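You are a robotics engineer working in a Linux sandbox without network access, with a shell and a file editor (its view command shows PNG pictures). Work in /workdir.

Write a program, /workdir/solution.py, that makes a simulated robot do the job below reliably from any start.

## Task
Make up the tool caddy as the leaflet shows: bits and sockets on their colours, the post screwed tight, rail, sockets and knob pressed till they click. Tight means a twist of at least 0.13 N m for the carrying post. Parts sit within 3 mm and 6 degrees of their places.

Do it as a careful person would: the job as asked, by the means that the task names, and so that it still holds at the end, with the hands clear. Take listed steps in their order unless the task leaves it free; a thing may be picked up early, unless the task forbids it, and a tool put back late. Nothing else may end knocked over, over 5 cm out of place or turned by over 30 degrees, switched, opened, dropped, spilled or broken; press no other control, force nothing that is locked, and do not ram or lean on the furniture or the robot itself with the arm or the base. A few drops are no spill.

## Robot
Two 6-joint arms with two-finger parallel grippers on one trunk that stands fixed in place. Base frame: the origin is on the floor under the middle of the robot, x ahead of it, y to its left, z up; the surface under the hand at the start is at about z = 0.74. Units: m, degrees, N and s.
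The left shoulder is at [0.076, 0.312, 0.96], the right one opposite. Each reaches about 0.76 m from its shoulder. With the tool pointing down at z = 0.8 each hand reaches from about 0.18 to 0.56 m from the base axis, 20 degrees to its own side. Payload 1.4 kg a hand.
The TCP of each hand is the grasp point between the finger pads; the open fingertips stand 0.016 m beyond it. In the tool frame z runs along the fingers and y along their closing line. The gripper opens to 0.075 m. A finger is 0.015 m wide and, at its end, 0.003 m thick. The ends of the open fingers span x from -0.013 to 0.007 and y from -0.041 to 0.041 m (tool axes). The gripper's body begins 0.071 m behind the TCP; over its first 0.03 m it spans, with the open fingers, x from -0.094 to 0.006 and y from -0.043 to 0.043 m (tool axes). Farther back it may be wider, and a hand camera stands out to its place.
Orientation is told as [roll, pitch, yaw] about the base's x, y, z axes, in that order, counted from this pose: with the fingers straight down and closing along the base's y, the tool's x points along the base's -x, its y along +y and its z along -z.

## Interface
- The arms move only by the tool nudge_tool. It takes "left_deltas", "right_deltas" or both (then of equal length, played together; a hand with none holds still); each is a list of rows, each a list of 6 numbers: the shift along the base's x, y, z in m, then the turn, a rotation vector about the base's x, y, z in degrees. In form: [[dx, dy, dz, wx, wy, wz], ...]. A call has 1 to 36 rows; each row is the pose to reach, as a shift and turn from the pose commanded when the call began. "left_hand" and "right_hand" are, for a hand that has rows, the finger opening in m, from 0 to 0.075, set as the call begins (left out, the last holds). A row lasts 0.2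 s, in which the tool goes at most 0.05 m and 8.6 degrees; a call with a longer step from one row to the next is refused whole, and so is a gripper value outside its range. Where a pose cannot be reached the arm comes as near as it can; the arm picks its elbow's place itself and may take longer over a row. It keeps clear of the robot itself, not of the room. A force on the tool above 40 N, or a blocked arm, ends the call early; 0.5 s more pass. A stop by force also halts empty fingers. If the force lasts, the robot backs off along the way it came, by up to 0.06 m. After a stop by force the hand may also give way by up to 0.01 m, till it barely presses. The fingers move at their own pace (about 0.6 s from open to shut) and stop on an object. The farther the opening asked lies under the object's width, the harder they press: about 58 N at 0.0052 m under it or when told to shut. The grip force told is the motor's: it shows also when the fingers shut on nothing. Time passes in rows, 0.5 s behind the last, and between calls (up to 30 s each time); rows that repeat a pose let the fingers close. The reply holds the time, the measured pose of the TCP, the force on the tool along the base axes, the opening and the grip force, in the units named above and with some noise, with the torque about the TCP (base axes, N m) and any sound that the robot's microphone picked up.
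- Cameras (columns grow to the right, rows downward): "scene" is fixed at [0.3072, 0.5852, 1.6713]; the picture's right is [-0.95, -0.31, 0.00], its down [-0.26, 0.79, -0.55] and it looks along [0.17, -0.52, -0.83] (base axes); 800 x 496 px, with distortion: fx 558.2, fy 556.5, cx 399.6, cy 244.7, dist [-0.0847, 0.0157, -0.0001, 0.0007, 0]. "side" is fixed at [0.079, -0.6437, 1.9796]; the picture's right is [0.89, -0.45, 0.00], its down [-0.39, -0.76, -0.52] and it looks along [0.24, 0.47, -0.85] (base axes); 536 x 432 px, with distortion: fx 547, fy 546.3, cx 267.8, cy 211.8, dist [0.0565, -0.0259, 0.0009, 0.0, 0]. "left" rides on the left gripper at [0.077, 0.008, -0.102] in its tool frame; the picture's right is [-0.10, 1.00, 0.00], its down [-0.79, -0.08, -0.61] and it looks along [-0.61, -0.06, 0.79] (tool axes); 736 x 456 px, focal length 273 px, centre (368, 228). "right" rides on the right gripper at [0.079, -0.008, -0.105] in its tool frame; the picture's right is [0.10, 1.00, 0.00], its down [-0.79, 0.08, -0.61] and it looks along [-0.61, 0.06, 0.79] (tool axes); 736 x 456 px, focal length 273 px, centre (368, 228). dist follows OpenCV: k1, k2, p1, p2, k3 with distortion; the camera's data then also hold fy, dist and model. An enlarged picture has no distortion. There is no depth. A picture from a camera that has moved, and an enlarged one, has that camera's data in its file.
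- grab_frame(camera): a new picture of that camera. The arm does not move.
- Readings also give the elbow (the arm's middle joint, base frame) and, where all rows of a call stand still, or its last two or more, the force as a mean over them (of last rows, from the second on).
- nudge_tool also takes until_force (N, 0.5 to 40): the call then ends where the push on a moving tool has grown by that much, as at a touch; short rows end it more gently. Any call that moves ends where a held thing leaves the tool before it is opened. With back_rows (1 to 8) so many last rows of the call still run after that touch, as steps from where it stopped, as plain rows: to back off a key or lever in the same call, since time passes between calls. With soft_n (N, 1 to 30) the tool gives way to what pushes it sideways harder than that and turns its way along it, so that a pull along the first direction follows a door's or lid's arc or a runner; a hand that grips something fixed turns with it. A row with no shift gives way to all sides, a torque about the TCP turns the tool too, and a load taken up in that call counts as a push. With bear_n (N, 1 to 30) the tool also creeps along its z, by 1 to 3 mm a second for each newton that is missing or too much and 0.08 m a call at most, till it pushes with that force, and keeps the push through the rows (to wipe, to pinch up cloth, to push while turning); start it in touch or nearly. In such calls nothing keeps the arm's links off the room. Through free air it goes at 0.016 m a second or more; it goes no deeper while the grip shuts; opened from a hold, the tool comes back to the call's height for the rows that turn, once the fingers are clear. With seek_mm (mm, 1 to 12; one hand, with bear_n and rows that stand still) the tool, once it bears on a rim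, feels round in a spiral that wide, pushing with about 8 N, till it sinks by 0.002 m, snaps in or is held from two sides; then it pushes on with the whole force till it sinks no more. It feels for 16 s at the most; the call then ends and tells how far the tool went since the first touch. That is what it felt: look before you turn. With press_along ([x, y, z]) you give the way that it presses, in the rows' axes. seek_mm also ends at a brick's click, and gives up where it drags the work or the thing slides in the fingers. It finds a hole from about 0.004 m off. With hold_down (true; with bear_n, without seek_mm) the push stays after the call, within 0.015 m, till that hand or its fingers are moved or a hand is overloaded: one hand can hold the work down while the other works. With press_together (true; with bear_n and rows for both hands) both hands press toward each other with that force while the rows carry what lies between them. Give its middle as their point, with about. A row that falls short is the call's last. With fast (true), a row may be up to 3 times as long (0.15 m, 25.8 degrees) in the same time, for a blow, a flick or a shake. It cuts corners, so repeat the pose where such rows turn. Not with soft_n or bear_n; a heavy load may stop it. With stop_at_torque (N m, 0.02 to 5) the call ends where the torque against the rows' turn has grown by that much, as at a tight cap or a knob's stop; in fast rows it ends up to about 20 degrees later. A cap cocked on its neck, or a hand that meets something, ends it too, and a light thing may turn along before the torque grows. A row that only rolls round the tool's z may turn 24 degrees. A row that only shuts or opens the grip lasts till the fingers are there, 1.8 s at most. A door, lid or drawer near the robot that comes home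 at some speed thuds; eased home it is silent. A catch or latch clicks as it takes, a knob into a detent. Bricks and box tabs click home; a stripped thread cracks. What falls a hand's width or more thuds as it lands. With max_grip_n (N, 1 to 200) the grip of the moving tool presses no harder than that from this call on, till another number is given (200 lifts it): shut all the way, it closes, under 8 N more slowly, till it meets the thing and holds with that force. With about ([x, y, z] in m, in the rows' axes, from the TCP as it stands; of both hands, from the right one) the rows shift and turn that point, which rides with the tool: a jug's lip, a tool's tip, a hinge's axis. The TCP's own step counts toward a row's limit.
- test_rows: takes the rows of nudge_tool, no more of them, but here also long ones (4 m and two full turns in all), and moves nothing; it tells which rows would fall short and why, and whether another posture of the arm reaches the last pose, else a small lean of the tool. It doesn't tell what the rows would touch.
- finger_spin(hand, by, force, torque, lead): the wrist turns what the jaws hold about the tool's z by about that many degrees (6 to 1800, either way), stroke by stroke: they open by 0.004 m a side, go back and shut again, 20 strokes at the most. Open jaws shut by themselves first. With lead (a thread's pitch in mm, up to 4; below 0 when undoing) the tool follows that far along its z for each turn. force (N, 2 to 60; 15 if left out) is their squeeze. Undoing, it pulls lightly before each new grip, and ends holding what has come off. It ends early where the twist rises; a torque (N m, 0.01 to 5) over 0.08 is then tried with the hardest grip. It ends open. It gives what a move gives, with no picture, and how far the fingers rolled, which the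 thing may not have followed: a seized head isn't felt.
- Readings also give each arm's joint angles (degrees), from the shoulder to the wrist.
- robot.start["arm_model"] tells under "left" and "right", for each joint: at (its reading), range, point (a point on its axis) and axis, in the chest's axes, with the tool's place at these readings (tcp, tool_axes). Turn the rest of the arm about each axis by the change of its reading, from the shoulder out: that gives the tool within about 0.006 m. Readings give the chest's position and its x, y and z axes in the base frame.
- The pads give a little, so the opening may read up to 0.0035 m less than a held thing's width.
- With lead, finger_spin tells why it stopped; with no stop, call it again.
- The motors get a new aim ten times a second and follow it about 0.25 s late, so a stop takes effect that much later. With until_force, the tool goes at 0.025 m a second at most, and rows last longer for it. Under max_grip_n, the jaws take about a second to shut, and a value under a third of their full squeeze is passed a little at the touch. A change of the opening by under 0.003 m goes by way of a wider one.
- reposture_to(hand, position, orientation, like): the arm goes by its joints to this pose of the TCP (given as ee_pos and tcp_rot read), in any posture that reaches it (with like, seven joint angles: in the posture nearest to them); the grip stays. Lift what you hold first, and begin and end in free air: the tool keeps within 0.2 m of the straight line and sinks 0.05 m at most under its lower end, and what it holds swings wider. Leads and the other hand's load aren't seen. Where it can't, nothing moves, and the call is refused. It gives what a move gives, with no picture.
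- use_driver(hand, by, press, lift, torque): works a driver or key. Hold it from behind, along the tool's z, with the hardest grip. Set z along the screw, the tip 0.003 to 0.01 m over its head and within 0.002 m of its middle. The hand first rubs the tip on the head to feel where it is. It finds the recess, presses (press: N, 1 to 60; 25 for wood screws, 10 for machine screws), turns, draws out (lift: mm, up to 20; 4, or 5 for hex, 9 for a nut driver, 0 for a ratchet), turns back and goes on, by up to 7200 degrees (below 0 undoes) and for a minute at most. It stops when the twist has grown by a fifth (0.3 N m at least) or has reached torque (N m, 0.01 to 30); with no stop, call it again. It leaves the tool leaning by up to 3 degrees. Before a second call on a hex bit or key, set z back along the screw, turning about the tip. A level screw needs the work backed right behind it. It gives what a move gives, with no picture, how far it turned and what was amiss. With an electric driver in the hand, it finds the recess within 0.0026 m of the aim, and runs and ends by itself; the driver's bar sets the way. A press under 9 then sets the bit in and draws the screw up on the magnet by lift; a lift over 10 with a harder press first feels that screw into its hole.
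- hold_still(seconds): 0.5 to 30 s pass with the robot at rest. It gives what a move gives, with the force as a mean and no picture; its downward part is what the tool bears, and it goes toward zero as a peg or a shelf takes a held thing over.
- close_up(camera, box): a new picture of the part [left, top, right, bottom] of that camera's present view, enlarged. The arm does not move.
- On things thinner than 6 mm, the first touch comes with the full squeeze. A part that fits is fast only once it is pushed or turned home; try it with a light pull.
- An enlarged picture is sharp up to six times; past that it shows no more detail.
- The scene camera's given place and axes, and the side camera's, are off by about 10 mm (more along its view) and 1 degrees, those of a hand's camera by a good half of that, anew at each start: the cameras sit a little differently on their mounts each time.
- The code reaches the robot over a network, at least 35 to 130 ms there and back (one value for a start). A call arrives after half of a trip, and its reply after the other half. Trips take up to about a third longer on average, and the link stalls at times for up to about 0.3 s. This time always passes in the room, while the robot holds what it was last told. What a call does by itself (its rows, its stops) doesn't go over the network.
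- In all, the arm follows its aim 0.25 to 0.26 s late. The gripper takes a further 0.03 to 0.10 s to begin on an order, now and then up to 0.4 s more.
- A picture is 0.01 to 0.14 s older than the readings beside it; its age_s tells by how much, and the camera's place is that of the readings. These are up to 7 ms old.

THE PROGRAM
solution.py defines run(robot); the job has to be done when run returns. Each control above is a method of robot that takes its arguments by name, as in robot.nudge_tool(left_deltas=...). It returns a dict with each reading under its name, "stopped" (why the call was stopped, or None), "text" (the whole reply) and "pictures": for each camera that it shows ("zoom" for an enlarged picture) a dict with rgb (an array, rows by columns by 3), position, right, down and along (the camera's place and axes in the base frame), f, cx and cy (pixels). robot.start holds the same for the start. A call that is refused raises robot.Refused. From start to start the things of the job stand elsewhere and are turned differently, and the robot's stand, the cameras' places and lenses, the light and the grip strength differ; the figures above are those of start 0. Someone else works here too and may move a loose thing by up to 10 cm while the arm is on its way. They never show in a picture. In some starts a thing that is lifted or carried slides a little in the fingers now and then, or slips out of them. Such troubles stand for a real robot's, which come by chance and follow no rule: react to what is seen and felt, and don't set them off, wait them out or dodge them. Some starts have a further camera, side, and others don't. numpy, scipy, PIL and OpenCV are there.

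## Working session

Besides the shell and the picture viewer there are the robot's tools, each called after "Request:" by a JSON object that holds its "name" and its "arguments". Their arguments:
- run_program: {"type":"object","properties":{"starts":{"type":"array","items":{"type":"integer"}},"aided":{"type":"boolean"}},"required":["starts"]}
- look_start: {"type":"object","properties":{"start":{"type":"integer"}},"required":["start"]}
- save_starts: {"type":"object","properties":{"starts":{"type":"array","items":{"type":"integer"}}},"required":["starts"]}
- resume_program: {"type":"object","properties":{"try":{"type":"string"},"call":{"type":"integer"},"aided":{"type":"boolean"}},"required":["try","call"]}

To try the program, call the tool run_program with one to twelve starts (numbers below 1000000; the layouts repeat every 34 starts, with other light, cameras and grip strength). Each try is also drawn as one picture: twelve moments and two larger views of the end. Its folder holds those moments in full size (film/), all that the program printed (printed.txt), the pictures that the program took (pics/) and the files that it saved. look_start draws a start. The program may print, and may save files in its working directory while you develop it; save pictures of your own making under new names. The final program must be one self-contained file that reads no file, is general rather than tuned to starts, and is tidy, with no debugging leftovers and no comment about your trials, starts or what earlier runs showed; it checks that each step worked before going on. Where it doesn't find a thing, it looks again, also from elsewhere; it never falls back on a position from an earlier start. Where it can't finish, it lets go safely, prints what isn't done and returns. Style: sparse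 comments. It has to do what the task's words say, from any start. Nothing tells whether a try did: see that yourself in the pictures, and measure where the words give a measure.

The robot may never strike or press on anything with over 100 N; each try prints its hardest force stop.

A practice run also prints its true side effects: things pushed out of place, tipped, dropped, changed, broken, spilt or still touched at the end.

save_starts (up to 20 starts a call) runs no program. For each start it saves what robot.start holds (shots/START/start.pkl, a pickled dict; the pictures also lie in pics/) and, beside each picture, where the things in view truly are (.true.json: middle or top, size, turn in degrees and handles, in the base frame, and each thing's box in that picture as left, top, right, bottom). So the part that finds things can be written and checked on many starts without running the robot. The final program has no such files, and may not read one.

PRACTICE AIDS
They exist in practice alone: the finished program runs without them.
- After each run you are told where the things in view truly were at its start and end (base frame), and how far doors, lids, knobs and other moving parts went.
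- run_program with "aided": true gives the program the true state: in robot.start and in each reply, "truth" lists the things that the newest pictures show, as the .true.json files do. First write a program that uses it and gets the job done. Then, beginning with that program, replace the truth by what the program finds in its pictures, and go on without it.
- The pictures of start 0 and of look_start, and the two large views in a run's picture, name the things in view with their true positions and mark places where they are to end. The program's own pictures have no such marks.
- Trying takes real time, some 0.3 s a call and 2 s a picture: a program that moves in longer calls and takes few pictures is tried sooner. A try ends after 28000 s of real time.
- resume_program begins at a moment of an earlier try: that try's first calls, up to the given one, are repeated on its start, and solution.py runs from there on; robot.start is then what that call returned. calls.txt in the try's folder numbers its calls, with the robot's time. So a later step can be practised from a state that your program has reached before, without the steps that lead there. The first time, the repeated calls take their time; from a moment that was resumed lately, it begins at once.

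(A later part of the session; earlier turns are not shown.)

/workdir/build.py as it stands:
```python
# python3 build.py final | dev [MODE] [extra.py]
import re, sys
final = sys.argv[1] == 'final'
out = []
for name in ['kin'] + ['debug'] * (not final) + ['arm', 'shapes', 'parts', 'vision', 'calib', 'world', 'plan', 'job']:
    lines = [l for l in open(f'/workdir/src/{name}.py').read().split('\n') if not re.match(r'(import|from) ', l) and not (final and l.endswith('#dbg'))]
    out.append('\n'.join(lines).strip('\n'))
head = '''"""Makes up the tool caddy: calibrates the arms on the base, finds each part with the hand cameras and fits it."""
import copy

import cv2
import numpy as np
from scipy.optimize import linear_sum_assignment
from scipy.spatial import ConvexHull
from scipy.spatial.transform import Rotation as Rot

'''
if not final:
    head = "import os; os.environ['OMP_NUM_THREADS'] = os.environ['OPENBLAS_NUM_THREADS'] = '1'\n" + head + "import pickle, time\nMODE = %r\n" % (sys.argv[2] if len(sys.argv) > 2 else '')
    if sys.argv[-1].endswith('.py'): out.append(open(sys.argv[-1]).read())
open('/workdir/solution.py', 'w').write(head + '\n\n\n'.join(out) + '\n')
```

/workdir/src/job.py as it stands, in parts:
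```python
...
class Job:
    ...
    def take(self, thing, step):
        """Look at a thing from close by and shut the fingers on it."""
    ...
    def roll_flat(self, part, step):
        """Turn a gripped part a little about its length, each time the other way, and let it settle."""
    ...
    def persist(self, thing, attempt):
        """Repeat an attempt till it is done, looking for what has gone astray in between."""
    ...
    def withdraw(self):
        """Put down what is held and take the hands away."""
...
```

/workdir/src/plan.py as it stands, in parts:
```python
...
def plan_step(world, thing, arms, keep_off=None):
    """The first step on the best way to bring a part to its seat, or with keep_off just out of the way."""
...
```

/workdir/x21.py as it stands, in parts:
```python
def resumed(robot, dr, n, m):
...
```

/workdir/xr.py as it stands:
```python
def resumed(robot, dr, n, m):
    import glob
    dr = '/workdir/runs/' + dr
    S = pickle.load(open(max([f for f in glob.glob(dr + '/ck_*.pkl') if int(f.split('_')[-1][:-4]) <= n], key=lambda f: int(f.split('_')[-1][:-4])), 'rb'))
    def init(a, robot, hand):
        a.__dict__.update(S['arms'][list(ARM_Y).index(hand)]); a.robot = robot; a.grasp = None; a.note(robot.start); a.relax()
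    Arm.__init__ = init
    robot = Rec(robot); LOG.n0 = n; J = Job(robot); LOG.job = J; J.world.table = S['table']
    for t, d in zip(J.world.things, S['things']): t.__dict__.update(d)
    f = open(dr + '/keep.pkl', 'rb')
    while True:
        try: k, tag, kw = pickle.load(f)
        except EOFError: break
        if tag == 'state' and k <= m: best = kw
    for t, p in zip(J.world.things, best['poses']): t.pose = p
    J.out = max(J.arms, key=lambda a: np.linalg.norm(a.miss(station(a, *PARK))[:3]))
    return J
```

View /workdir/o.png

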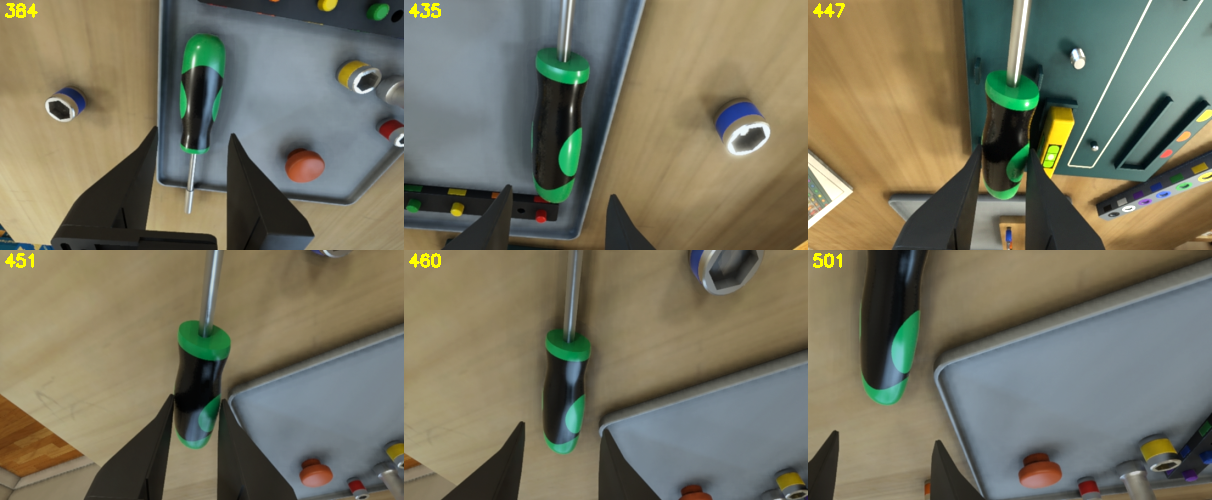

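```bash
cd /workdir; cat xr.py > x21.py; cat >> x21.py <<'E'
def run(robot):
    J = resumed(robot, '037_start130', 431, 432); d = J.world.driver; d.handled = True; d.origin = d.pose
    def spoil():
        step = plan_step(J.world, d, J.arms); J.take(d, step); J.roll_flat(d, step); return J.rolls > 2
    try: J.persist(d, spoil)
    except Stuck as e: print(e)
    J.withdraw()
E
python3 build.py dev '' x21.py
```

```text
(no output)
```

Request:
{"name": "resume_program", "arguments": {"try": "037_start130", "call": 431}}

```text
start 130: the program ran to its end; ended at 634 s after 50 calls; force stops 0; side effects: none; picture: runs/042_start130/film.png
truly, at the start (base frame, m): caddy base middle [0.502, -0.117, 0.757], turned -91.0 degrees; bit holder middle [0.312, 0.059, 0.75], turned 114.0 degrees; red ringed bit middle [0.453, 0.144, 0.769], turned -86.0 degrees; orange ringed bit middle [0.495, 0.183, 0.769], turned -86.0 degrees; yellow ringed bit middle [0.446, 0.252, 0.769], turned -86.0 degrees; green ringed bit middle [0.493, 0.219, 0.769], turned -86.0 degrees; blue ringed bit middle [0.498, 0.147, 0.769], turned -86.0 degrees; purple ringed bit middle [0.448, 0.216, 0.769], turned -86.0 degrees; white ringed bit middle [0.49, 0.255, 0.769], turned -86.0 degrees; black ringed bit middle [0.45, 0.18, 0.769], turned -86.0 degrees; pocket level middle [0.702, 0.24, 0.751], turned -146.0 degrees; bit driver middle [0.428, -0.451, 0.758], turned -178.0 degrees; socket rail middle [0.518, -0.319, 0.753], turned 0.0 degrees; red ringed socket middle [0.615, -0.402, 0.758], turned -65.0 degrees; orange ringed socket middle [0.567, -0.572, 0.754], turned 79.0 degrees; yellow ringed socket middle [0.548, -0.36, 0.758], turned -54.0 degrees
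truly, at the end (base frame, m): caddy base middle [0.437, -0.124, 0.757], turned -94.0 degrees; bit holder middle [0.312, 0.018, 0.75], turned 58.0 degrees; red ringed bit middle [0.453, 0.144, 0.769], turned -86.0 degrees; orange ringed bit middle [0.495, 0.183, 0.769], turned -86.0 degrees; yellow ringed bit middle [0.446, 0.252, 0.769], turned -86.0 degrees; green ringed bit middle [0.493, 0.219, 0.769], turned -86.0 degrees; blue ringed bit middle [0.498, 0.147, 0.769], turned -86.0 degrees; purple ringed bit middle [0.448, 0.216, 0.769], turned -86.0 degrees; white ringed bit middle [0.49, 0.255, 0.769], turned -86.0 degrees; black ringed bit middle [0.45, 0.18, 0.769], turned -86.0 degrees; pocket level middle [0.469, -0.053, 0.767], turned 86.0 degrees; bit driver middle [0.415, -0.457, 0.757], turned -178.0 degrees; socket rail middle [0.518, -0.319, 0.753], turned 0.0 degrees; red ringed socket middle [0.615, -0.402, 0.758], turned -65.0 degrees; orange ringed socket middle [0.567, -0.572, 0.754], turned 79.0 degrees; yellow ringed socket middle [0.548, -0.36, 0.758], turned -54.0 degrees
```

```bash
cd /workdir; grep -v "found [^d]\|tray\|leaflet\|block\|bits" runs/042_start130/dbg.txt | cut -c1-110
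```

```text
 432 relax [ 0.1 -0.3 -0.1  0.  -0.1  0.1] None
 433 relax [-0.2  0.2  0.1 -0.  -0.   0.1] None
 433 take driver right -1.8 final tilt 2 [ 0.426 -0.442  0.745]
 436    sight 0.38 [-1.8 -0.8 -0.3  0.  -0.   0.1]
 438    settle 2 [0.5 1.2 0.1] lead [ 0.   1.7 -2.3]
 440    settle 2 [-0.3 -0.6  0.1] lead [-1.   0.3 -2.6]
 442    settle 2 [ 0.1 -0.2  0.2] lead [-1.8 -0.8 -3. ]
 443    grip 34.0 of 34.7 [ 0.7 -0.6  1.2  0.2  0.1 -0.2]
 447    settle 2 [-1.   0.5 -1. ] lead [-1.8  1.2  0.7]
 450 take driver right -1.9 final tilt 8 [ 0.425 -0.44   0.745]
 452    sight 0.35 [ 7.3 -1.8 -0.4  0.   0.1  0.2]
 454    settle 2 [-0.1 -0.5 -1.5] lead [-0.7  0.4 -3. ]
 455    settle 1 [0.6 0.6 0.3] lead [-0.3  1.1 -2.8]
 456    settle 1 [ 0.4 -0.5  0. ] lead [ 0.   0.6 -2.8]
 457    grip 34.2 of 34.7 [ 0.9 -0.9  1.4  0.2  0.3 -0. ]
 460    settle 2 [ 0.8 -0.2 -0.2] lead [ 4.3 -0.2  5.4]
 463 take driver right -1.4 final tilt 2 [ 0.424 -0.448  0.744]
 465    sight 0.40 [-1.4  1.4 -0.3  0.   0.1 -0.8]
 467    settle 2 [1.3 0.8 1.1] lead [ 1.4  1.8 -1.7]
 470    settle 2 [0.5 0.1 1.7] lead [1.9 0.3 0.8]
 473    settle 3 [-0.5 -0.1  0.2] lead [-0.9  0.4 -2.7]
 474    grip 34.2 of 34.7 [ 0.1 -0.1  0.9  0.  -0.2 -0.1]
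 477    settle 2 [ 0.3 -0.3 -0.3] lead [-0.3  1.4  0.9]
 480 == driver t=632 cpu=3 MB=130
```

```bash
cd /workdir; python3 build.py dev; python3 -c "import solution"; cat ev.py
```

```text
# python3 ev.py runs/NNN* : offsets of the things in the last truth from their seats (mm), aided runs
from dev import *
import sys,glob,json
from parts import *
SE={'bit holder':(0,HOLDER_Y,26),'pocket level':(LEVEL_X,POST_Y,27),'bit driver':(0,DRIVER_Y,29.5),'socket rail':(0,RAIL_Y,25.5)}
SE.update({c+' ringed bit':(x,HOLDER_Y,45) for c,x in BIT_X.items()}); SE.update({c+' ringed socket':(x,RAIL_Y,40) for c,x in SOCKET_X.items()})
for dr in sys.argv[1:]:
    L=loadp(dr); T={}
    for e in L:
        for t in e[3].get('truth') or []: T[t['name']]=t
    b=T['caddy base']; R=rot(2,np.radians(b['yaw']))
    o=''
    for n,s in SE.items():
        if n in T:
            d=(R.T@(np.array(T[n]['centre'])-[*b['centre'][:2],0.74]))*1e3-s
            o+=' %s(%.1f %.1f %.1f)'%(n.split()[0][:3]+n.split()[-1][0],*d) if abs(d).max()<20 else ''
    print(dr[-12:],o)
```

Request:
{"name": "run_program", "arguments": {"starts": [145,146,147,148,151,154,155,156,157,159,164,177], "aided": true}}

```text
start 145: the program ran to its end; ended at 1081 s after 710 calls; force stops 0; side effects: none; picture: runs/043_start145/film.png
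truly, at the start (base frame, m): caddy base middle [0.474, -0.173, 0.757], turned -14.0 degrees; bit holder middle [0.57, 0.119, 0.754], turned -87.0 degrees; red ringed bit middle [0.458, 0.069, 0.769], turned -87.0 degrees; orange ringed bit middle [0.501, 0.108, 0.769], turned -87.0 degrees; yellow ringed bit middle [0.451, 0.177, 0.769], turned -87.0 degrees; green ringed bit middle [0.499, 0.144, 0.769], turned -87.0 degrees; blue ringed bit middle [0.503, 0.072, 0.769], turned -87.0 degrees; purple ringed bit middle [0.454, 0.141, 0.769], turned -87.0 degrees; white ringed bit middle [0.496, 0.18, 0.769], turned -87.0 degrees; black ringed bit middle [0.456, 0.105, 0.769], turned -87.0 degrees; pocket level middle [0.531, 0.136, 0.755], turned 89.0 degrees; bit driver middle [0.519, -0.521, 0.757], turned -90.0 degrees; socket rail middle [0.518, -0.369, 0.753], turned 0.0 degrees; red ringed socket middle [0.669, -0.222, 0.754], turned -146.0 degrees; orange ringed socket middle [0.427, -0.47, 0.758], turned 99.0 degrees; yellow ringed socket middle [0.537, -0.638, 0.754], turned -57.0 degrees
truly, at the end (base frame, m): caddy base middle [0.389, -0.103, 0.757], turned -15.0 degrees; bit holder middle [0.373, -0.164, 0.766], turned -14.0 degrees; red ringed bit middle [0.298, -0.145, 0.785], turned -144.0 degrees; orange ringed bit middle [0.32, -0.15, 0.785], turned -94.0 degrees; yellow ringed bit middle [0.341, -0.156, 0.785], turned -115.0 degrees; green ringed bit middle [0.362, -0.161, 0.785], turned -44.0 degrees; blue ringed bit middle [0.384, -0.166, 0.785], turned -164.0 degrees; purple ringed bit middle [0.405, -0.172, 0.785], turned -54.0 degrees; white ringed bit middle [0.426, -0.177, 0.785], turned -43.0 degrees; black ringed bit middle [0.448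, -0.183, 0.785], turned -154.0 degrees; pocket level middle [0.326, -0.059, 0.767], turned -14.0 degrees; bit driver middle [0.406, -0.037, 0.769], turned -104.0 degrees; socket rail middle [0.386, -0.117, 0.766], turned -15.0 degrees; red ringed socket middle [0.299, -0.094, 0.78], turned -71.0 degrees; orange ringed socket middle [0.334, -0.103, 0.78], turned -105.0 degrees; yellow ringed socket middle [0.368, -0.112, 0.78], turned 134.0 degrees
level: it has shifted
The caddy is made up.

start 146: the program ran to its end; ended at 1365 s after 863 calls; force stops 0; side effects: none; picture: runs/043_start146/film.png
truly, at the start (base frame, m): caddy base middle [0.519, 0.035, 0.757], turned -93.0 degrees; bit holder middle [0.546, 0.307, 0.754], turned -90.0 degrees; red ringed bit middle [0.431, 0.264, 0.769], turned -90.0 degrees; orange ringed bit middle [0.476, 0.3, 0.769], turned -90.0 degrees; yellow ringed bit middle [0.431, 0.372, 0.769], turned -90.0 degrees; green ringed bit middle [0.476, 0.336, 0.769], turned -90.0 degrees; blue ringed bit middle [0.476, 0.264, 0.769], turned -90.0 degrees; purple ringed bit middle [0.431, 0.336, 0.769], turned -90.0 degrees; white ringed bit middle [0.476, 0.372, 0.769], turned -90.0 degrees; black ringed bit middle [0.431, 0.3, 0.769], turned -90.0 degrees; pocket level middle [0.601, 0.298, 0.755], turned -86.0 degrees; bit driver middle [0.315, -0.234, 0.753], turned 160.0 degrees; socket rail middle [0.518, -0.169, 0.753], turned 0.0 degrees; red ringed socket middle [0.665, -0.085, 0.754], turned -151.0 degrees; orange ringed socket middle [0.355, 0.114, 0.754], turned -90.0 degrees; yellow ringed socket middle [0.527, -0.312, 0.758], turned 50.0 degrees
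truly, at the end (base frame, m): caddy base middle [0.423, 0.054, 0.757], turned -92.0 degrees; bit holder middle [0.361, 0.057, 0.766], turned -92.0 degrees; red ringed bit middle [0.363, 0.134, 0.785], turned -34.0 degrees; orange ringed bit middle [0.363, 0.112, 0.785], turned -172.0 degrees; yellow ringed bit middle [0.362, 0.09, 0.785], turned 118.0 degrees; green ringed bit middle [0.361, 0.068, 0.785], turned -123.0 degrees; blue ringed bit middle [0.36, 0.046, 0.785], turned 129.0 degrees; purple ringed bit middle [0.36, 0.024, 0.785], turned 98.0 degrees; white ringed bit middle [0.359, 0.002, 0.785], turned -142.0 degrees; black ringed bit middle [0.358, -0.02, 0.785], turned 119.0 degrees; pocket level middle [0.454, 0.125, 0.767], turned 88.0 degrees; bit driver middle [0.492, 0.051, 0.769], turned 178.0 degrees; socket rail middle [0.409, 0.054, 0.766], turned -92.0 degrees; red ringed socket middle [0.412, 0.144, 0.78], turned -135.0 degrees; orange ringed socket middle [0.411, 0.108, 0.78], turned 19.0 degrees; yellow ringed socket middle [0.41, 0.072, 0.78], turned -51.0 degrees
purple socket: it does not go in
The caddy is made up.

start 147: the program ran to its end; ended at 1459 s after 927 calls; force stops 0; side effects: none; picture: runs/043_start147/film.png
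truly, at the start (base frame, m): caddy base middle [0.513, -0.117, 0.757], turned -92.0 degrees; bit holder middle [0.579, 0.148, 0.754], turned 113.0 degrees; red ringed bit middle [0.433, 0.11, 0.769], turned -90.0 degrees; orange ringed bit middle [0.478, 0.146, 0.769], turned -90.0 degrees; yellow ringed bit middle [0.433, 0.218, 0.769], turned -90.0 degrees; green ringed bit middle [0.478, 0.182, 0.769], turned -90.0 degrees; blue ringed bit middle [0.478, 0.11, 0.769], turned -90.0 degrees; purple ringed bit middle [0.433, 0.182, 0.769], turned -90.0 degrees; white ringed bit middle [0.478, 0.218, 0.769], turned -90.0 degrees; black ringed bit middle [0.433, 0.146, 0.769], turned -90.0 degrees; pocket level middle [0.709, 0.102, 0.751], turned -35.0 degrees; bit driver middle [0.419, -0.592, 0.753], turned -99.0 degrees; socket rail middle [0.518, -0.319, 0.753], turned 0.0 degrees; red ringed socket middle [0.56, -0.412, 0.758], turned -165.0 degrees; orange ringed socket middle [0.289, -0.443, 0.754], turned -36.0 degrees; yellow ringed socket middle [0.724, -0.469, 0.754], turned 41.0 degrees
truly, at the end (base frame, m): caddy base middle [0.442, -0.111, 0.757], turned -91.0 degrees; bit holder middle [0.38, -0.111, 0.766], turned -91.0 degrees; red ringed bit middle [0.381, -0.034, 0.785], turned -157.0 degrees; orange ringed bit middle [0.381, -0.056, 0.785], turned -141.0 degrees; yellow ringed bit middle [0.381, -0.078, 0.785], turned 167.0 degrees; green ringed bit middle [0.38, -0.1, 0.785], turned -172.0 degrees; blue ringed bit middle [0.38, -0.122, 0.785], turned -151.0 degrees; purple ringed bit middle [0.38, -0.144, 0.785], turned 180.0 degrees; white ringed bit middle [0.379, -0.166, 0.785], turned -90.0 degrees; black ringed bit middle [0.379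, -0.188, 0.785], turned -60.0 degrees; pocket level middle [0.471, -0.04, 0.767], turned -91.0 degrees; bit driver middle [0.512, -0.113, 0.769], turned 179.0 degrees; socket rail middle [0.428, -0.111, 0.766], turned -91.0 degrees; red ringed socket middle [0.43, -0.021, 0.78], turned 96.0 degrees; orange ringed socket middle [0.429, -0.057, 0.78], turned 103.0 degrees; yellow ringed socket middle [0.429, -0.093, 0.78], turned -69.0 degrees
level: it has shifted
blue socket: it is not where it was
The caddy is made up.

start 148: the program ran to its end; ended at 1263 s after 773 calls; force stops 0; side effects: none; picture: runs/043_start148/film.png
truly, at the start (base frame, m): caddy base middle [0.516, 0.027, 0.757], turned -91.0 degrees; bit holder middle [0.548, 0.303, 0.754], turned -90.0 degrees; red ringed bit middle [0.433, 0.26, 0.769], turned -90.0 degrees; orange ringed bit middle [0.478, 0.296, 0.769], turned -90.0 degrees; yellow ringed bit middle [0.433, 0.368, 0.769], turned -90.0 degrees; green ringed bit middle [0.478, 0.332, 0.769], turned -90.0 degrees; blue ringed bit middle [0.478, 0.26, 0.769], turned -90.0 degrees; purple ringed bit middle [0.433, 0.332, 0.769], turned -90.0 degrees; white ringed bit middle [0.478, 0.368, 0.769], turned -90.0 degrees; black ringed bit middle [0.433, 0.296, 0.769], turned -90.0 degrees; pocket level middle [0.68, 0.233, 0.751], turned -103.0 degrees; bit driver middle [0.26, -0.126, 0.753], turned 49.0 degrees; socket rail middle [0.518, -0.169, 0.753], turned 0.0 degrees; red ringed socket middle [0.687, -0.2, 0.754], turned 61.0 degrees; orange ringed socket middle [0.693, -0.304, 0.754], turned 62.0 degrees; yellow ringed socket middle [0.685, 0.069, 0.754], turned -131.0 degrees
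truly, at the end (base frame, m): caddy base middle [0.421, 0.046, 0.757], turned -91.0 degrees; bit holder middle [0.359, 0.047, 0.766], turned -91.0 degrees; red ringed bit middle [0.359, 0.124, 0.785], turned -81.0 degrees; orange ringed bit middle [0.359, 0.102, 0.785], turned -91.0 degrees; yellow ringed bit middle [0.359, 0.08, 0.785], turned 179.0 degrees; green ringed bit middle [0.359, 0.058, 0.785], turned -140.0 degrees; blue ringed bit middle [0.359, 0.036, 0.785], turned -131.0 degrees; purple ringed bit middle [0.359, 0.014, 0.785], turned 179.0 degrees; white ringed bit middle [0.358, -0.007, 0.785], turned 139.0 degrees; black ringed bit middle [0.358, -0.03, 0.785], turned 179.0 degrees; pocket level middle [0.45, 0.118, 0.767], turned 89.0 degrees; bit driver middle [0.49, 0.044, 0.769], turned 179.0 degrees; socket rail middle [0.407, 0.046, 0.766], turned -91.0 degrees; red ringed socket middle [0.408, 0.136, 0.78], turned 110.0 degrees; orange ringed socket middle [0.407, 0.1, 0.78], turned 100.0 degrees; yellow ringed socket middle [0.407, 0.064, 0.781], turned -121.0 degrees
driver: it is not where it was
The caddy is made up.

start 151: the program ran to its end; ended at 1240 s after 791 calls; force stops 0; side effects: none; picture: runs/043_start151/film.png
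truly, at the start (base frame, m): caddy base middle [0.405, -0.109, 0.757], turned -17.0 degrees; bit holder middle [0.686, 0.075, 0.75], turned -91.0 degrees; red ringed bit middle [0.433, 0.11, 0.769], turned -90.0 degrees; orange ringed bit middle [0.478, 0.146, 0.769], turned -90.0 degrees; yellow ringed bit middle [0.433, 0.218, 0.769], turned -90.0 degrees; green ringed bit middle [0.478, 0.182, 0.769], turned -90.0 degrees; blue ringed bit middle [0.478, 0.11, 0.769], turned -90.0 degrees; purple ringed bit middle [0.433, 0.182, 0.769], turned -90.0 degrees; white ringed bit middle [0.478, 0.218, 0.769], turned -90.0 degrees; black ringed bit middle [0.433, 0.146, 0.769], turned -90.0 degrees; pocket level middle [0.619, 0.227, 0.755], turned -107.0 degrees; bit driver middle [0.518, -0.471, 0.757], turned -90.0 degrees; socket rail middle [0.518, -0.319, 0.753], turned 0.0 degrees; red ringed socket middle [0.455, -0.401, 0.758], turned -44.0 degrees; orange ringed socket middle [0.458, -0.268, 0.754], turned -52.0 degrees; yellow ringed socket middle [0.486, -0.556, 0.754], turned -69.0 degrees
truly, at the end (base frame, m): caddy base middle [0.405, -0.109, 0.757], turned -17.0 degrees; bit holder middle [0.686, 0.075, 0.75], turned -91.0 degrees; red ringed bit middle [0.434, 0.112, 0.769], turned -89.0 degrees; orange ringed bit middle [0.478, 0.149, 0.769], turned -89.0 degrees; yellow ringed bit middle [0.432, 0.22, 0.769], turned -89.0 degrees; green ringed bit middle [0.478, 0.184, 0.769], turned -89.0 degrees; blue ringed bit middle [0.479, 0.113, 0.769], turned -89.0 degrees; purple ringed bit middle [0.433, 0.184, 0.769], turned -89.0 degrees; white ringed bit middle [0.477, 0.22, 0.769], turned -89.0 degrees; black ringed bit middle [0.433, 0.148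, 0.769], turned -89.0 degrees; pocket level middle [0.344, -0.062, 0.767], turned -17.0 degrees; bit driver middle [0.425, -0.044, 0.769], turned -107.0 degrees; socket rail middle [0.401, -0.123, 0.766], turned -17.0 degrees; red ringed socket middle [0.315, -0.096, 0.78], turned 21.0 degrees; orange ringed socket middle [0.349, -0.107, 0.78], turned 154.0 degrees; yellow ringed socket middle [0.544, -0.462, 0.754], turned -10.0 degrees
post: it does not go in
yellow socket: it slipped out of the fingers
yellow socket: stopped in row 1 (right hand): the held thing left the tool; the commanded pose is now the measured one
Stopping: the yellow socket cannot be put in place
Not done: yellow socket, green socket, blue socket, purple socket, holder, red bit, orange bit, yellow bit, green bit, blue bit, purple bit, white bit, black bit

start 154: the program ran to its end; ended at 239 s after 183 calls; force stops 0; side effects: none; picture: runs/043_start154/film.png
truly, at the start (base frame, m): caddy base middle [0.568, -0.022, 0.757], turned -90.0 degrees; bit holder middle [0.598, 0.253, 0.754], turned -90.0 degrees; red ringed bit middle [0.483, 0.21, 0.769], turned -90.0 degrees; orange ringed bit middle [0.528, 0.246, 0.769], turned -90.0 degrees; yellow ringed bit middle [0.483, 0.318, 0.769], turned -90.0 degrees; green ringed bit middle [0.528, 0.282, 0.769], turned -90.0 degrees; blue ringed bit middle [0.528, 0.21, 0.769], turned -90.0 degrees; purple ringed bit middle [0.483, 0.282, 0.769], turned -90.0 degrees; white ringed bit middle [0.528, 0.318, 0.769], turned -90.0 degrees; black ringed bit middle [0.483, 0.246, 0.769], turned -90.0 degrees; pocket level middle [0.791, 0.281, 0.751], turned 142.0 degrees; bit driver middle [0.568, -0.371, 0.757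], turned -90.0 degrees; socket rail middle [0.568, -0.219, 0.753], turned 0.0 degrees; red ringed socket middle [0.393, 0.036, 0.754], turned -45.0 degrees; orange ringed socket middle [0.373, -0.033, 0.754], turned -120.0 degrees; yellow ringed socket middle [0.576, -0.277, 0.758], turned 154.0 degrees
truly, at the end (base frame, m): caddy base middle [0.568, -0.022, 0.757], turned -90.0 degrees; bit holder middle [0.598, 0.253, 0.754], turned -90.0 degrees; red ringed bit middle [0.483, 0.21, 0.769], turned -90.0 degrees; orange ringed bit middle [0.528, 0.246, 0.769], turned -90.0 degrees; yellow ringed bit middle [0.483, 0.318, 0.769], turned -90.0 degrees; green ringed bit middle [0.528, 0.282, 0.769], turned -90.0 degrees; blue ringed bit middle [0.528, 0.21, 0.769], turned -90.0 degrees; purple ringed bit middle [0.483, 0.282, 0.769], turned -90.0 degrees; white ringed bit middle [0.528, 0.318, 0.769], turned -90.0 degrees; black ringed bit middle [0.483, 0.246, 0.769], turned -90.0 degrees; pocket level middle [0.791, 0.281, 0.751], turned 142.0 degrees; bit driver middle [0.568, -0.371, 0.757], turned -90.0 degrees; socket rail middle [0.568, -0.219, 0.753], turned 0.0 degrees; red ringed socket middle [0.393, 0.036, 0.754], turned -45.0 degrees; orange ringed socket middle [0.373, -0.033, 0.754], turned -120.0 degrees; yellow ringed socket middle [0.576, -0.277, 0.758], turned 154.0 degrees
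Stopping: the base is not to be seen clearly
Not done: level, driver, post, knob, rail, red socket, orange socket, yellow socket, green socket, blue socket, purple socket, holder, red bit, orange bit, yellow bit, green bit, blue bit, purple bit, white bit, black bit

start 155: the program ran to its end; ended at 1460 s after 938 calls; force stops 0; side effects: none; picture: runs/043_start155/film.png
truly, at the start (base frame, m): caddy base middle [0.477, -0.116, 0.757], turned -86.0 degrees; bit holder middle [0.548, 0.153, 0.754], turned -90.0 degrees; red ringed bit middle [0.433, 0.11, 0.769], turned -90.0 degrees; orange ringed bit middle [0.478, 0.146, 0.769], turned -90.0 degrees; yellow ringed bit middle [0.433, 0.218, 0.769], turned -90.0 degrees; green ringed bit middle [0.478, 0.182, 0.769], turned -90.0 degrees; blue ringed bit middle [0.478, 0.11, 0.769], turned -90.0 degrees; purple ringed bit middle [0.433, 0.182, 0.769], turned -90.0 degrees; white ringed bit middle [0.478, 0.218, 0.769], turned -90.0 degrees; black ringed bit middle [0.433, 0.146, 0.769], turned -90.0 degrees; pocket level middle [0.364, 0.319, 0.751], turned -135.0 degrees; bit driver middle [0.518, -0.471, 0.757], turned -90.0 degrees; socket rail middle [0.518, -0.319, 0.753], turned 0.0 degrees; red ringed socket middle [0.336, -0.467, 0.754], turned 11.0 degrees; orange ringed socket middle [0.298, -0.4, 0.754], turned 115.0 degrees; yellow ringed socket middle [0.415, -0.43, 0.758], turned -90.0 degrees
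truly, at the end (base frame, m): caddy base middle [0.431, -0.103, 0.757], turned -85.0 degrees; bit holder middle [0.369, -0.108, 0.766], turned -85.0 degrees; red ringed bit middle [0.362, -0.031, 0.785], turned -136.0 degrees; orange ringed bit middle [0.365, -0.054, 0.785], turned 158.0 degrees; yellow ringed bit middle [0.366, -0.075, 0.785], turned 172.0 degrees; green ringed bit middle [0.368, -0.097, 0.785], turned -165.0 degrees; blue ringed bit middle [0.37, -0.119, 0.785], turned -135.0 degrees; purple ringed bit middle [0.372, -0.141, 0.785], turned -105.0 degrees; white ringed bit middle [0.374, -0.163, 0.785], turned -176.0 degrees; black ringed bit middle [0.376, -0.185, 0.785], turned -44.0 degrees; pocket level middle [0.453, -0.028, 0.767], turned 95.0 degrees; bit driver middle [0.5, -0.099, 0.769], turned -175.0 degrees; socket rail middle [0.417, -0.104, 0.766], turned -85.0 degrees; red ringed socket middle [0.41, -0.014, 0.78], turned -171.0 degrees; orange ringed socket middle [0.413, -0.05, 0.78], turned -107.0 degrees; yellow ringed socket middle [0.416, -0.086, 0.78], turned -106.0 degrees
yellow socket: it slipped out of the fingers
purple socket: it does not go in
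The caddy is made up.

start 156: the program ran to its end; ended at 1145 s after 726 calls; force stops 0; side effects: none; picture: runs/043_start156/film.png
truly, at the start (base frame, m): caddy base middle [0.518, -0.072, 0.757], turned -90.0 degrees; bit holder middle [0.557, 0.231, 0.754], turned -99.0 degrees; red ringed bit middle [0.437, 0.206, 0.769], turned -99.0 degrees; orange ringed bit middle [0.487, 0.235, 0.769], turned -99.0 degrees; yellow ringed bit middle [0.454, 0.313, 0.769], turned -99.0 degrees; green ringed bit middle [0.493, 0.27, 0.769], turned -99.0 degrees; blue ringed bit middle [0.482, 0.199, 0.769], turned -99.0 degrees; purple ringed bit middle [0.448, 0.277, 0.769], turned -99.0 degrees; white ringed bit middle [0.498, 0.306, 0.769], turned -99.0 degrees; black ringed bit middle [0.443, 0.242, 0.769], turned -99.0 degrees; pocket level middle [0.669, -0.119, 0.751], turned -50.0 degrees; bit driver middle [0.288, -0.296, 0.753], turned 15.0 degrees; socket rail middle [0.518, -0.269, 0.753], turned 0.0 degrees; red ringed socket middle [0.434, -0.444, 0.758], turned -144.0 degrees; orange ringed socket middle [0.325, -0.496, 0.754], turned -47.0 degrees; yellow ringed socket middle [0.543, -0.432, 0.758], turned -88.0 degrees
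truly, at the end (base frame, m): caddy base middle [0.439, -0.079, 0.757], turned -89.0 degrees; bit holder middle [0.557, 0.231, 0.754], turned -99.0 degrees; red ringed bit middle [0.437, 0.206, 0.769], turned -99.0 degrees; orange ringed bit middle [0.487, 0.235, 0.769], turned -99.0 degrees; yellow ringed bit middle [0.454, 0.313, 0.769], turned -99.0 degrees; green ringed bit middle [0.493, 0.27, 0.769], turned -99.0 degrees; blue ringed bit middle [0.482, 0.199, 0.769], turned -99.0 degrees; purple ringed bit middle [0.448, 0.277, 0.769], turned -99.0 degrees; white ringed bit middle [0.498, 0.306, 0.769], turned -99.0 degrees; black ringed bit middle [0.443, 0.242, 0.769], turned -99.0 degrees; pocket level middle [0.466, -0.006, 0.767], turned 91.0 degrees; bit driver middle [0.507, -0.078, 0.769], turned -179.0 degrees; socket rail middle [0.518, -0.269, 0.753], turned 0.0 degrees; red ringed socket middle [0.434, -0.444, 0.758], turned -144.0 degrees; orange ringed socket middle [0.325, -0.496, 0.754], turned -47.0 degrees; yellow ringed socket middle [0.543, -0.432, 0.758], turned -88.0 degrees
knob: the fingers did not get round it
Stopping: the knob cannot be put in place
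Not done: knob, rail, red socket, orange socket, yellow socket, green socket, blue socket, purple socket, holder, red bit, orange bit, yellow bit, green bit, blue bit, purple bit, white bit, black bit

start 157: the program ran to its end; ended at 1751 s after 1098 calls; force stops 0; side effects: none; picture: runs/043_start157/film.png
truly, at the start (base frame, m): caddy base middle [0.516, 0.017, 0.757], turned -91.0 degrees; bit holder middle [0.569, 0.306, 0.754], turned -99.0 degrees; red ringed bit middle [0.448, 0.282, 0.769], turned -99.0 degrees; orange ringed bit middle [0.499, 0.31, 0.769], turned -99.0 degrees; yellow ringed bit middle [0.465, 0.388, 0.769], turned -99.0 degrees; green ringed bit middle [0.504, 0.346, 0.769], turned -99.0 degrees; blue ringed bit middle [0.493, 0.275, 0.769], turned -99.0 degrees; purple ringed bit middle [0.46, 0.353, 0.769], turned -99.0 degrees; white ringed bit middle [0.51, 0.381, 0.769], turned -99.0 degrees; black ringed bit middle [0.454, 0.317, 0.769], turned -99.0 degrees; pocket level middle [0.362, 0.216, 0.751], turned -86.0 degrees; bit driver middle [0.518, -0.321, 0.757], turned -90.0 degrees; socket rail middle [0.306, 0.091, 0.749], turned 91.0 degrees; red ringed socket middle [0.358, -0.111, 0.754], turned 119.0 degrees; orange ringed socket middle [0.682, -0.198, 0.754], turned -151.0 degrees; yellow ringed socket middle [0.293, -0.263, 0.754], turned -6.0 degrees
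truly, at the end (base frame, m): caddy base middle [0.426, 0.048, 0.757], turned -91.0 degrees; bit holder middle [0.364, 0.05, 0.766], turned -91.0 degrees; red ringed bit middle [0.365, 0.127, 0.785], turned -31.0 degrees; orange ringed bit middle [0.364, 0.105, 0.785], turned 169.0 degrees; yellow ringed bit middle [0.364, 0.083, 0.785], turned 119.0 degrees; green ringed bit middle [0.364, 0.061, 0.785], turned -111.0 degrees; blue ringed bit middle [0.364, 0.038, 0.785], turned 109.0 degrees; purple ringed bit middle [0.364, 0.016, 0.785], turned -171.0 degrees; white ringed bit middle [0.363, -0.005, 0.785], turned 139.0 degrees; black ringed bit middle [0.363, -0.027, 0.785], turned -172.0 degrees; pocket level middle [0.455, 0.12, 0.767], turned -91.0 degrees; bit driver middle [0.494, 0.049, 0.769], turned 179.0 degrees; socket rail middle [0.412, 0.048, 0.766], turned -91.0 degrees; red ringed socket middle [0.414, 0.138, 0.78], turned 58.0 degrees; orange ringed socket middle [0.413, 0.102, 0.78], turned -123.0 degrees; yellow ringed socket middle [0.412, 0.066, 0.78], turned 82.0 degrees
knob: the fingers did not get round it
knob: it is not where it was
black bit: it does not go in
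black bit: it has slid in the fingers
The caddy is made up.

start 159: the program ran to its end; ended at 1238 s after 773 calls; force stops 0; side effects: none; picture: runs/043_start159/film.png
truly, at the start (base frame, m): caddy base middle [0.518, -0.122, 0.757], turned -90.0 degrees; bit holder middle [0.572, 0.178, 0.754], turned -85.0 degrees; red ringed bit middle [0.461, 0.125, 0.769], turned -85.0 degrees; orange ringed bit middle [0.503, 0.165, 0.769], turned -85.0 degrees; yellow ringed bit middle [0.452, 0.233, 0.769], turned -85.0 degrees; green ringed bit middle [0.5, 0.201, 0.769], turned -85.0 degrees; blue ringed bit middle [0.506, 0.129, 0.769], turned -85.0 degrees; purple ringed bit middle [0.455, 0.197, 0.769], turned -85.0 degrees; white ringed bit middle [0.497, 0.237, 0.769], turned -85.0 degrees; black ringed bit middle [0.458, 0.161, 0.769], turned -85.0 degrees; pocket level middle [0.337, 0.152, 0.751], turned 8.0 degrees; bit driver middle [0.518, -0.471, 0.757], turned -90.0 degrees; socket rail middle [0.518, -0.319, 0.753], turned 0.0 degrees; red ringed socket middle [0.686, -0.476, 0.754], turned 44.0 degrees; orange ringed socket middle [0.33, -0.422, 0.754], turned 16.0 degrees; yellow ringed socket middle [0.661, -0.247, 0.754], turned 64.0 degrees
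truly, at the end (base frame, m): caddy base middle [0.453, -0.103, 0.757], turned -89.0 degrees; bit holder middle [0.391, -0.103, 0.766], turned -89.0 degrees; red ringed bit middle [0.389, -0.026, 0.785], turned -160.0 degrees; orange ringed bit middle [0.389, -0.048, 0.785], turned -139.0 degrees; yellow ringed bit middle [0.39, -0.07, 0.785], turned -149.0 degrees; green ringed bit middle [0.39, -0.092, 0.785], turned -120.0 degrees; blue ringed bit middle [0.391, -0.114, 0.785], turned -139.0 degrees; purple ringed bit middle [0.391, -0.136, 0.785], turned -169.0 degrees; white ringed bit middle [0.391, -0.158, 0.785], turned -119.0 degrees; black ringed bit middle [0.392, -0.18, 0.785], turned -107.0 degrees; pocket level middle [0.48, -0.031, 0.767], turned -89.0 degrees; bit driver middle [0.523, -0.103, 0.769], turned -179.0 degrees; socket rail middle [0.439, -0.103, 0.766], turned -89.0 degrees; red ringed socket middle [0.437, -0.013, 0.78], turned 105.0 degrees; orange ringed socket middle [0.438, -0.049, 0.78], turned 107.0 degrees; yellow ringed socket middle [0.439, -0.085, 0.78], turned 46.0 degrees
black bit: it does not go in
The caddy is made up.

start 164: the program ran to its end; ended at 2221 s after 1309 calls; force stops 0; side effects: none; picture: runs/043_start164/film.png
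truly, at the start (base frame, m): caddy base middle [0.502, -0.117, 0.757], turned -91.0 degrees; bit holder middle [0.312, 0.059, 0.75], turned 114.0 degrees; red ringed bit middle [0.453, 0.144, 0.769], turned -86.0 degrees; orange ringed bit middle [0.495, 0.183, 0.769], turned -86.0 degrees; yellow ringed bit middle [0.446, 0.252, 0.769], turned -86.0 degrees; green ringed bit middle [0.493, 0.219, 0.769], turned -86.0 degrees; blue ringed bit middle [0.498, 0.147, 0.769], turned -86.0 degrees; purple ringed bit middle [0.448, 0.216, 0.769], turned -86.0 degrees; white ringed bit middle [0.49, 0.255, 0.769], turned -86.0 degrees; black ringed bit middle [0.45, 0.18, 0.769], turned -86.0 degrees; pocket level middle [0.702, 0.24, 0.751], turned -146.0 degrees; bit driver middle [0.428, -0.451, 0.758], turned -178.0 degrees; socket rail middle [0.518, -0.319, 0.753], turned 0.0 degrees; red ringed socket middle [0.615, -0.402, 0.758], turned -65.0 degrees; orange ringed socket middle [0.567, -0.572, 0.754], turned 79.0 degrees; yellow ringed socket middle [0.548, -0.36, 0.758], turned -54.0 degrees
truly, at the end (base frame, m): caddy base middle [0.439, -0.119, 0.757], turned -93.0 degrees; bit holder middle [0.377, -0.115, 0.766], turned -93.0 degrees; red ringed bit middle [0.382, -0.038, 0.785], turned -166.0 degrees; orange ringed bit middle [0.38, -0.06, 0.785], turned -153.0 degrees; yellow ringed bit middle [0.379, -0.082, 0.785], turned -152.0 degrees; green ringed bit middle [0.378, -0.104, 0.785], turned -164.0 degrees; blue ringed bit middle [0.376, -0.126, 0.785], turned -164.0 degrees; purple ringed bit middle [0.375, -0.148, 0.785], turned 146.0 degrees; white ringed bit middle [0.374, -0.17, 0.785], turned -170.0 degrees; black ringed bit middle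 [0.372, -0.192, 0.785], turned -99.0 degrees; pocket level middle [0.47, -0.048, 0.767], turned 87.0 degrees; bit driver middle [0.508, -0.124, 0.769], turned 177.0 degrees; socket rail middle [0.425, -0.118, 0.766], turned -94.0 degrees; red ringed socket middle [0.431, -0.028, 0.78], turned -18.0 degrees; orange ringed socket middle [0.428, -0.064, 0.78], turned 107.0 degrees; yellow ringed socket middle [0.426, -0.1, 0.78], turned 175.0 degrees
base: it is not where it was
green socket: it has slid in the fingers
green socket: it does not go in
green socket: it does not go in
green socket: it does not go in
black bit: it does not go in
black bit: it does not go in
black bit: it does not go in
black bit: it does not go in
black bit: it touches too early
black bit: it is not where it was
The caddy is made up.

start 177: the program ran to its end; ended at 1244 s after 801 calls; force stops 0; side effects: none; picture: runs/043_start177/film.png
truly, at the start (base frame, m): caddy base middle [0.518, -0.072, 0.757], turned -90.0 degrees; bit holder middle [0.317, 0.365, 0.75], turned -80.0 degrees; red ringed bit middle [0.454, 0.187, 0.769], turned -88.0 degrees; orange ringed bit middle [0.497, 0.225, 0.769], turned -88.0 degrees; yellow ringed bit middle [0.449, 0.295, 0.769], turned -88.0 degrees; green ringed bit middle [0.496, 0.261, 0.769], turned -88.0 degrees; blue ringed bit middle [0.499, 0.189, 0.769], turned -88.0 degrees; purple ringed bit middle [0.451, 0.259, 0.769], turned -88.0 degrees; white ringed bit middle [0.494, 0.297, 0.769], turned -88.0 degrees; black ringed bit middle [0.452, 0.223, 0.769], turned -88.0 degrees; pocket level middle [0.685, -0.016, 0.751], turned -88.0 degrees; bit driver middle [0.526, -0.414, 0.757], turned -88.0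 degrees; socket rail middle [0.521, -0.262, 0.753], turned 2.0 degrees; red ringed socket middle [0.502, -0.469, 0.754], turned -72.0 degrees; orange ringed socket middle [0.379, -0.259, 0.754], turned -49.0 degrees; yellow ringed socket middle [0.333, -0.327, 0.754], turned 113.0 degrees
truly, at the end (base frame, m): caddy base middle [0.432, -0.072, 0.757], turned -90.0 degrees; bit holder middle [0.369, -0.071, 0.766], turned -90.0 degrees; red ringed bit middle [0.369, 0.006, 0.785], turned 180.0 degrees; orange ringed bit middle [0.369, -0.016, 0.785], turned -170.0 degrees; yellow ringed bit middle [0.369, -0.038, 0.785], turned 150.0 degrees; green ringed bit middle [0.369, -0.06, 0.785], turned -140.0 degrees; blue ringed bit middle [0.369, -0.082, 0.785], turned -140.0 degrees; purple ringed bit middle [0.369, -0.104, 0.785], turned -160.0 degrees; white ringed bit middle [0.369, -0.126, 0.785], turned -148.0 degrees; black ringed bit middle [0.369, -0.148, 0.785], turned -170.0 degrees; pocket level middle [0.46, 0.0, 0.767], turned -90.0 degrees; bit driver middle [0.5, -0.074, 0.769], turned 180.0 degrees; socket rail middle [0.418, -0.072, 0.766], turned -90.0 degrees; red ringed socket middle [0.418, 0.018, 0.78], turned 48.0 degrees; orange ringed socket middle [0.418, -0.018, 0.78], turned 41.0 degrees; yellow ringed socket middle [0.418, -0.054, 0.78], turned -137.0 degrees
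The caddy is made up.
```

```bash
cd /workdir; F='settle\|found [^y]\|tray\|leaflet\|block\|bits'; cut -c1-130 runs/043_start154/dbg.txt | head -40; echo; sed -n '/take yellow socket/,$p' runs/043_start151/dbg.txt | grep -v "$F" | cut -c1-130 | head -50; echo;  sed -n '/== post/,$p' runs/043_start156/dbg.txt | grep -v 'found [^k]\|tray\|leaflet\|block\|bits' | cut -c1-130 | head -50
```

```text
  62 sightings [10, 0]
  62 sightings [12, 0]
  62 sightings [12, 0]
  62 strays 0 10
 122 sightings [10, 0]
 122 sightings [11, 0]
 122 sightings [11, 0]
 122 strays 0 10
 183 sightings [9, 0]
 183 sightings [12, 0]
 183 sightings [11, 0]
 183 strays 0 9
 183 STOP the base is not to be seen clearly 

 402 take yellow socket right -2.0 final tilt 0 [ 0.484 -0.55   0.74 ]
 406    sight 0.87 [ 0.  -0.1  0.3 -0.  -0.  -0. ]
 413    grip 18.1 of 19.2 [-0.7  0.2  0.8 -0.1  0.1  0. ]
 414 TROUBLE yellow socket it slipped out of the fingers
 415 stop stopped in row 1 (right hand): the held thing left the tool; the commanded pose is now the
 415 stretch 0.4527352121726955
 416 relax [ 0.  -0.  -0.1  0.   0.   0. ] None
 416 TROUBLE yellow socket stopped in row 1 (right hand): the held thing left the tool; the commanded pose is now the measured one
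 453 find base 0.98 [-0.4  0.2  0.2  0.1  0.2 -0. ]
 453 found yellow socket 0.61 [-0.159 -0.987  0.001  0.541 -0.441  0.755]
 514 find base 0.93 [ 0.2  0.6 -0.5  0.2  0.  -0. ]
 514 found yellow socket 0.66 [-0.154 -0.988  0.007  0.542 -0.441  0.753]
 553    base first 0.70
 553 find base 0.91 [-0.5 -0.3  0.  -0.  -0.1  0.1]
 553 found yellow socket 0.64 [-0.176 -0.984  0.009  0.542 -0.441  0.754]
 591 find base 0.92 [-0.1 -0.4 -0.2 -0.1 -0.  -0. ]
 591 found yellow socket 0.65 [-0.155 -0.988  0.002  0.542 -0.442  0.753]
 652 find base 0.93 [ 0.4  0.9 -0.4  0.2 -0.  -0.1]
 652 found yellow socket 0.65 [-0.158 -0.987  0.003  0.541 -0.442  0.754]
 691    base first 0.75
 691 find base 0.97 [ 0.4 -1.  -0.2  0.1  0.1 -0.1]
 691 found yellow socket 0.65 [-0.159 -0.987  0.003  0.542 -0.442  0.753]
 729 find base 0.93 [-0.3 -0.  -0.3 -0.1 -0.1  0.1]
 729 found yellow socket 0.65 [-0.156 -0.988 -0.003  0.542 -0.441  0.753]
 790 find base 0.93 [ 0.2  0.2 -0.3  0.2  0.1 -0.1]
 790 found yellow socket 0.66 [-0.156 -0.988  0.004  0.542 -0.442  0.754]
 790 STOP the yellow socket cannot be put in place 

 300 == post t=482 cpu=76 MB=261
 300 == base t=482 cpu=76 MB=261
 300 take knob right -13.8 staging tilt 57 [ 0.764 -0.388  0.741]
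 304    sight 0.86 [ 2.4  1.7 -1.1  0.  -0.   0. ]
 306    settle 2 [-0.5  0.6  0.8] lead [ 0.3  2.8 -2.2]
 308    settle 2 [-0.1 -0.3 -1.1] lead [-0.   2.1 -5.1]
 313    settle 5 [ 0.1 -0.5 -0.8] lead [2.5 0.1 5.9]
 314    grip 33.2 of 38.0 [-6.8  0.5 -2.   0.2 -0.6  0. ]
 315 TROUBLE knob the fingers did not get round it
 341    base first 0.78
 341    base first 0.74
 341    base first 0.83
 341    base first 0.78
 341    base first 0.83
 341 find base 0.83 [ 1.6 -1.7 -0.4 -0.1 -0.2 -0.6]
 341 found knob 0.81 [ 0.002  0.001  1.     0.767 -0.386  0.74 ]
 403 find base 0.90 [-1.8  0.9  0.  -0.1 -0.1  0.2]
 403 found knob 0.92 [ 0.001 -0.     1.     0.769 -0.385  0.738]
 443 find base 0.94 [-0.7 -0.1  0.2 -0.1  0.   0.1]
 443 found knob 0.96 [ 0.001  0.     1.     0.77  -0.385  0.737]
 482    base first 0.78
 482    base first 0.74
 482    base first 0.84
 482    base first 0.78
 482    base first 0.74
 482 find base 0.84 [ 1.9 -0.5 -0.3 -0.1 -0.1 -0.3]
 482 found knob 0.85 [ 0.001  0.     1.     0.768 -0.385  0.74 ]
 544 find base 0.91 [-0.9  0.2  0.3 -0.1 -0.1  0.1]
 544 found knob 0.87 [ 0.001  0.001  1.     0.768 -0.385  0.739]
 584 find base 0.94 [-0.9  0.3  0.3 -0.1  0.   0.2]
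 584 found knob 0.96 [ 0.001  0.     1.     0.769 -0.385  0.739]
 623    base first 0.78
 623    base first 0.74
 623    base first 0.83
 623    base first 0.78
 623    base first 0.74
 623 find base 0.84 [ 2.6 -1.1 -0.5 -0.1 -0.1 -0.4]
 623 found knob 0.90 [ 0.001  0.     1.     0.768 -0.385  0.739]
 685 find base 0.91 [-1.3  0.6  0.2 -0.1 -0.1  0.2]
 685 found knob 0.90 [ 0.001 -0.     1.     0.768 -0.385  0.739]
 725 find base 0.94 [-1.1  0.7  0.6 -0.1 -0.   0.2]
 725 found knob 0.94 [ 0.     0.     1.     0.77  -0.386  0.737]
 725 STOP the knob cannot be put in place 
```

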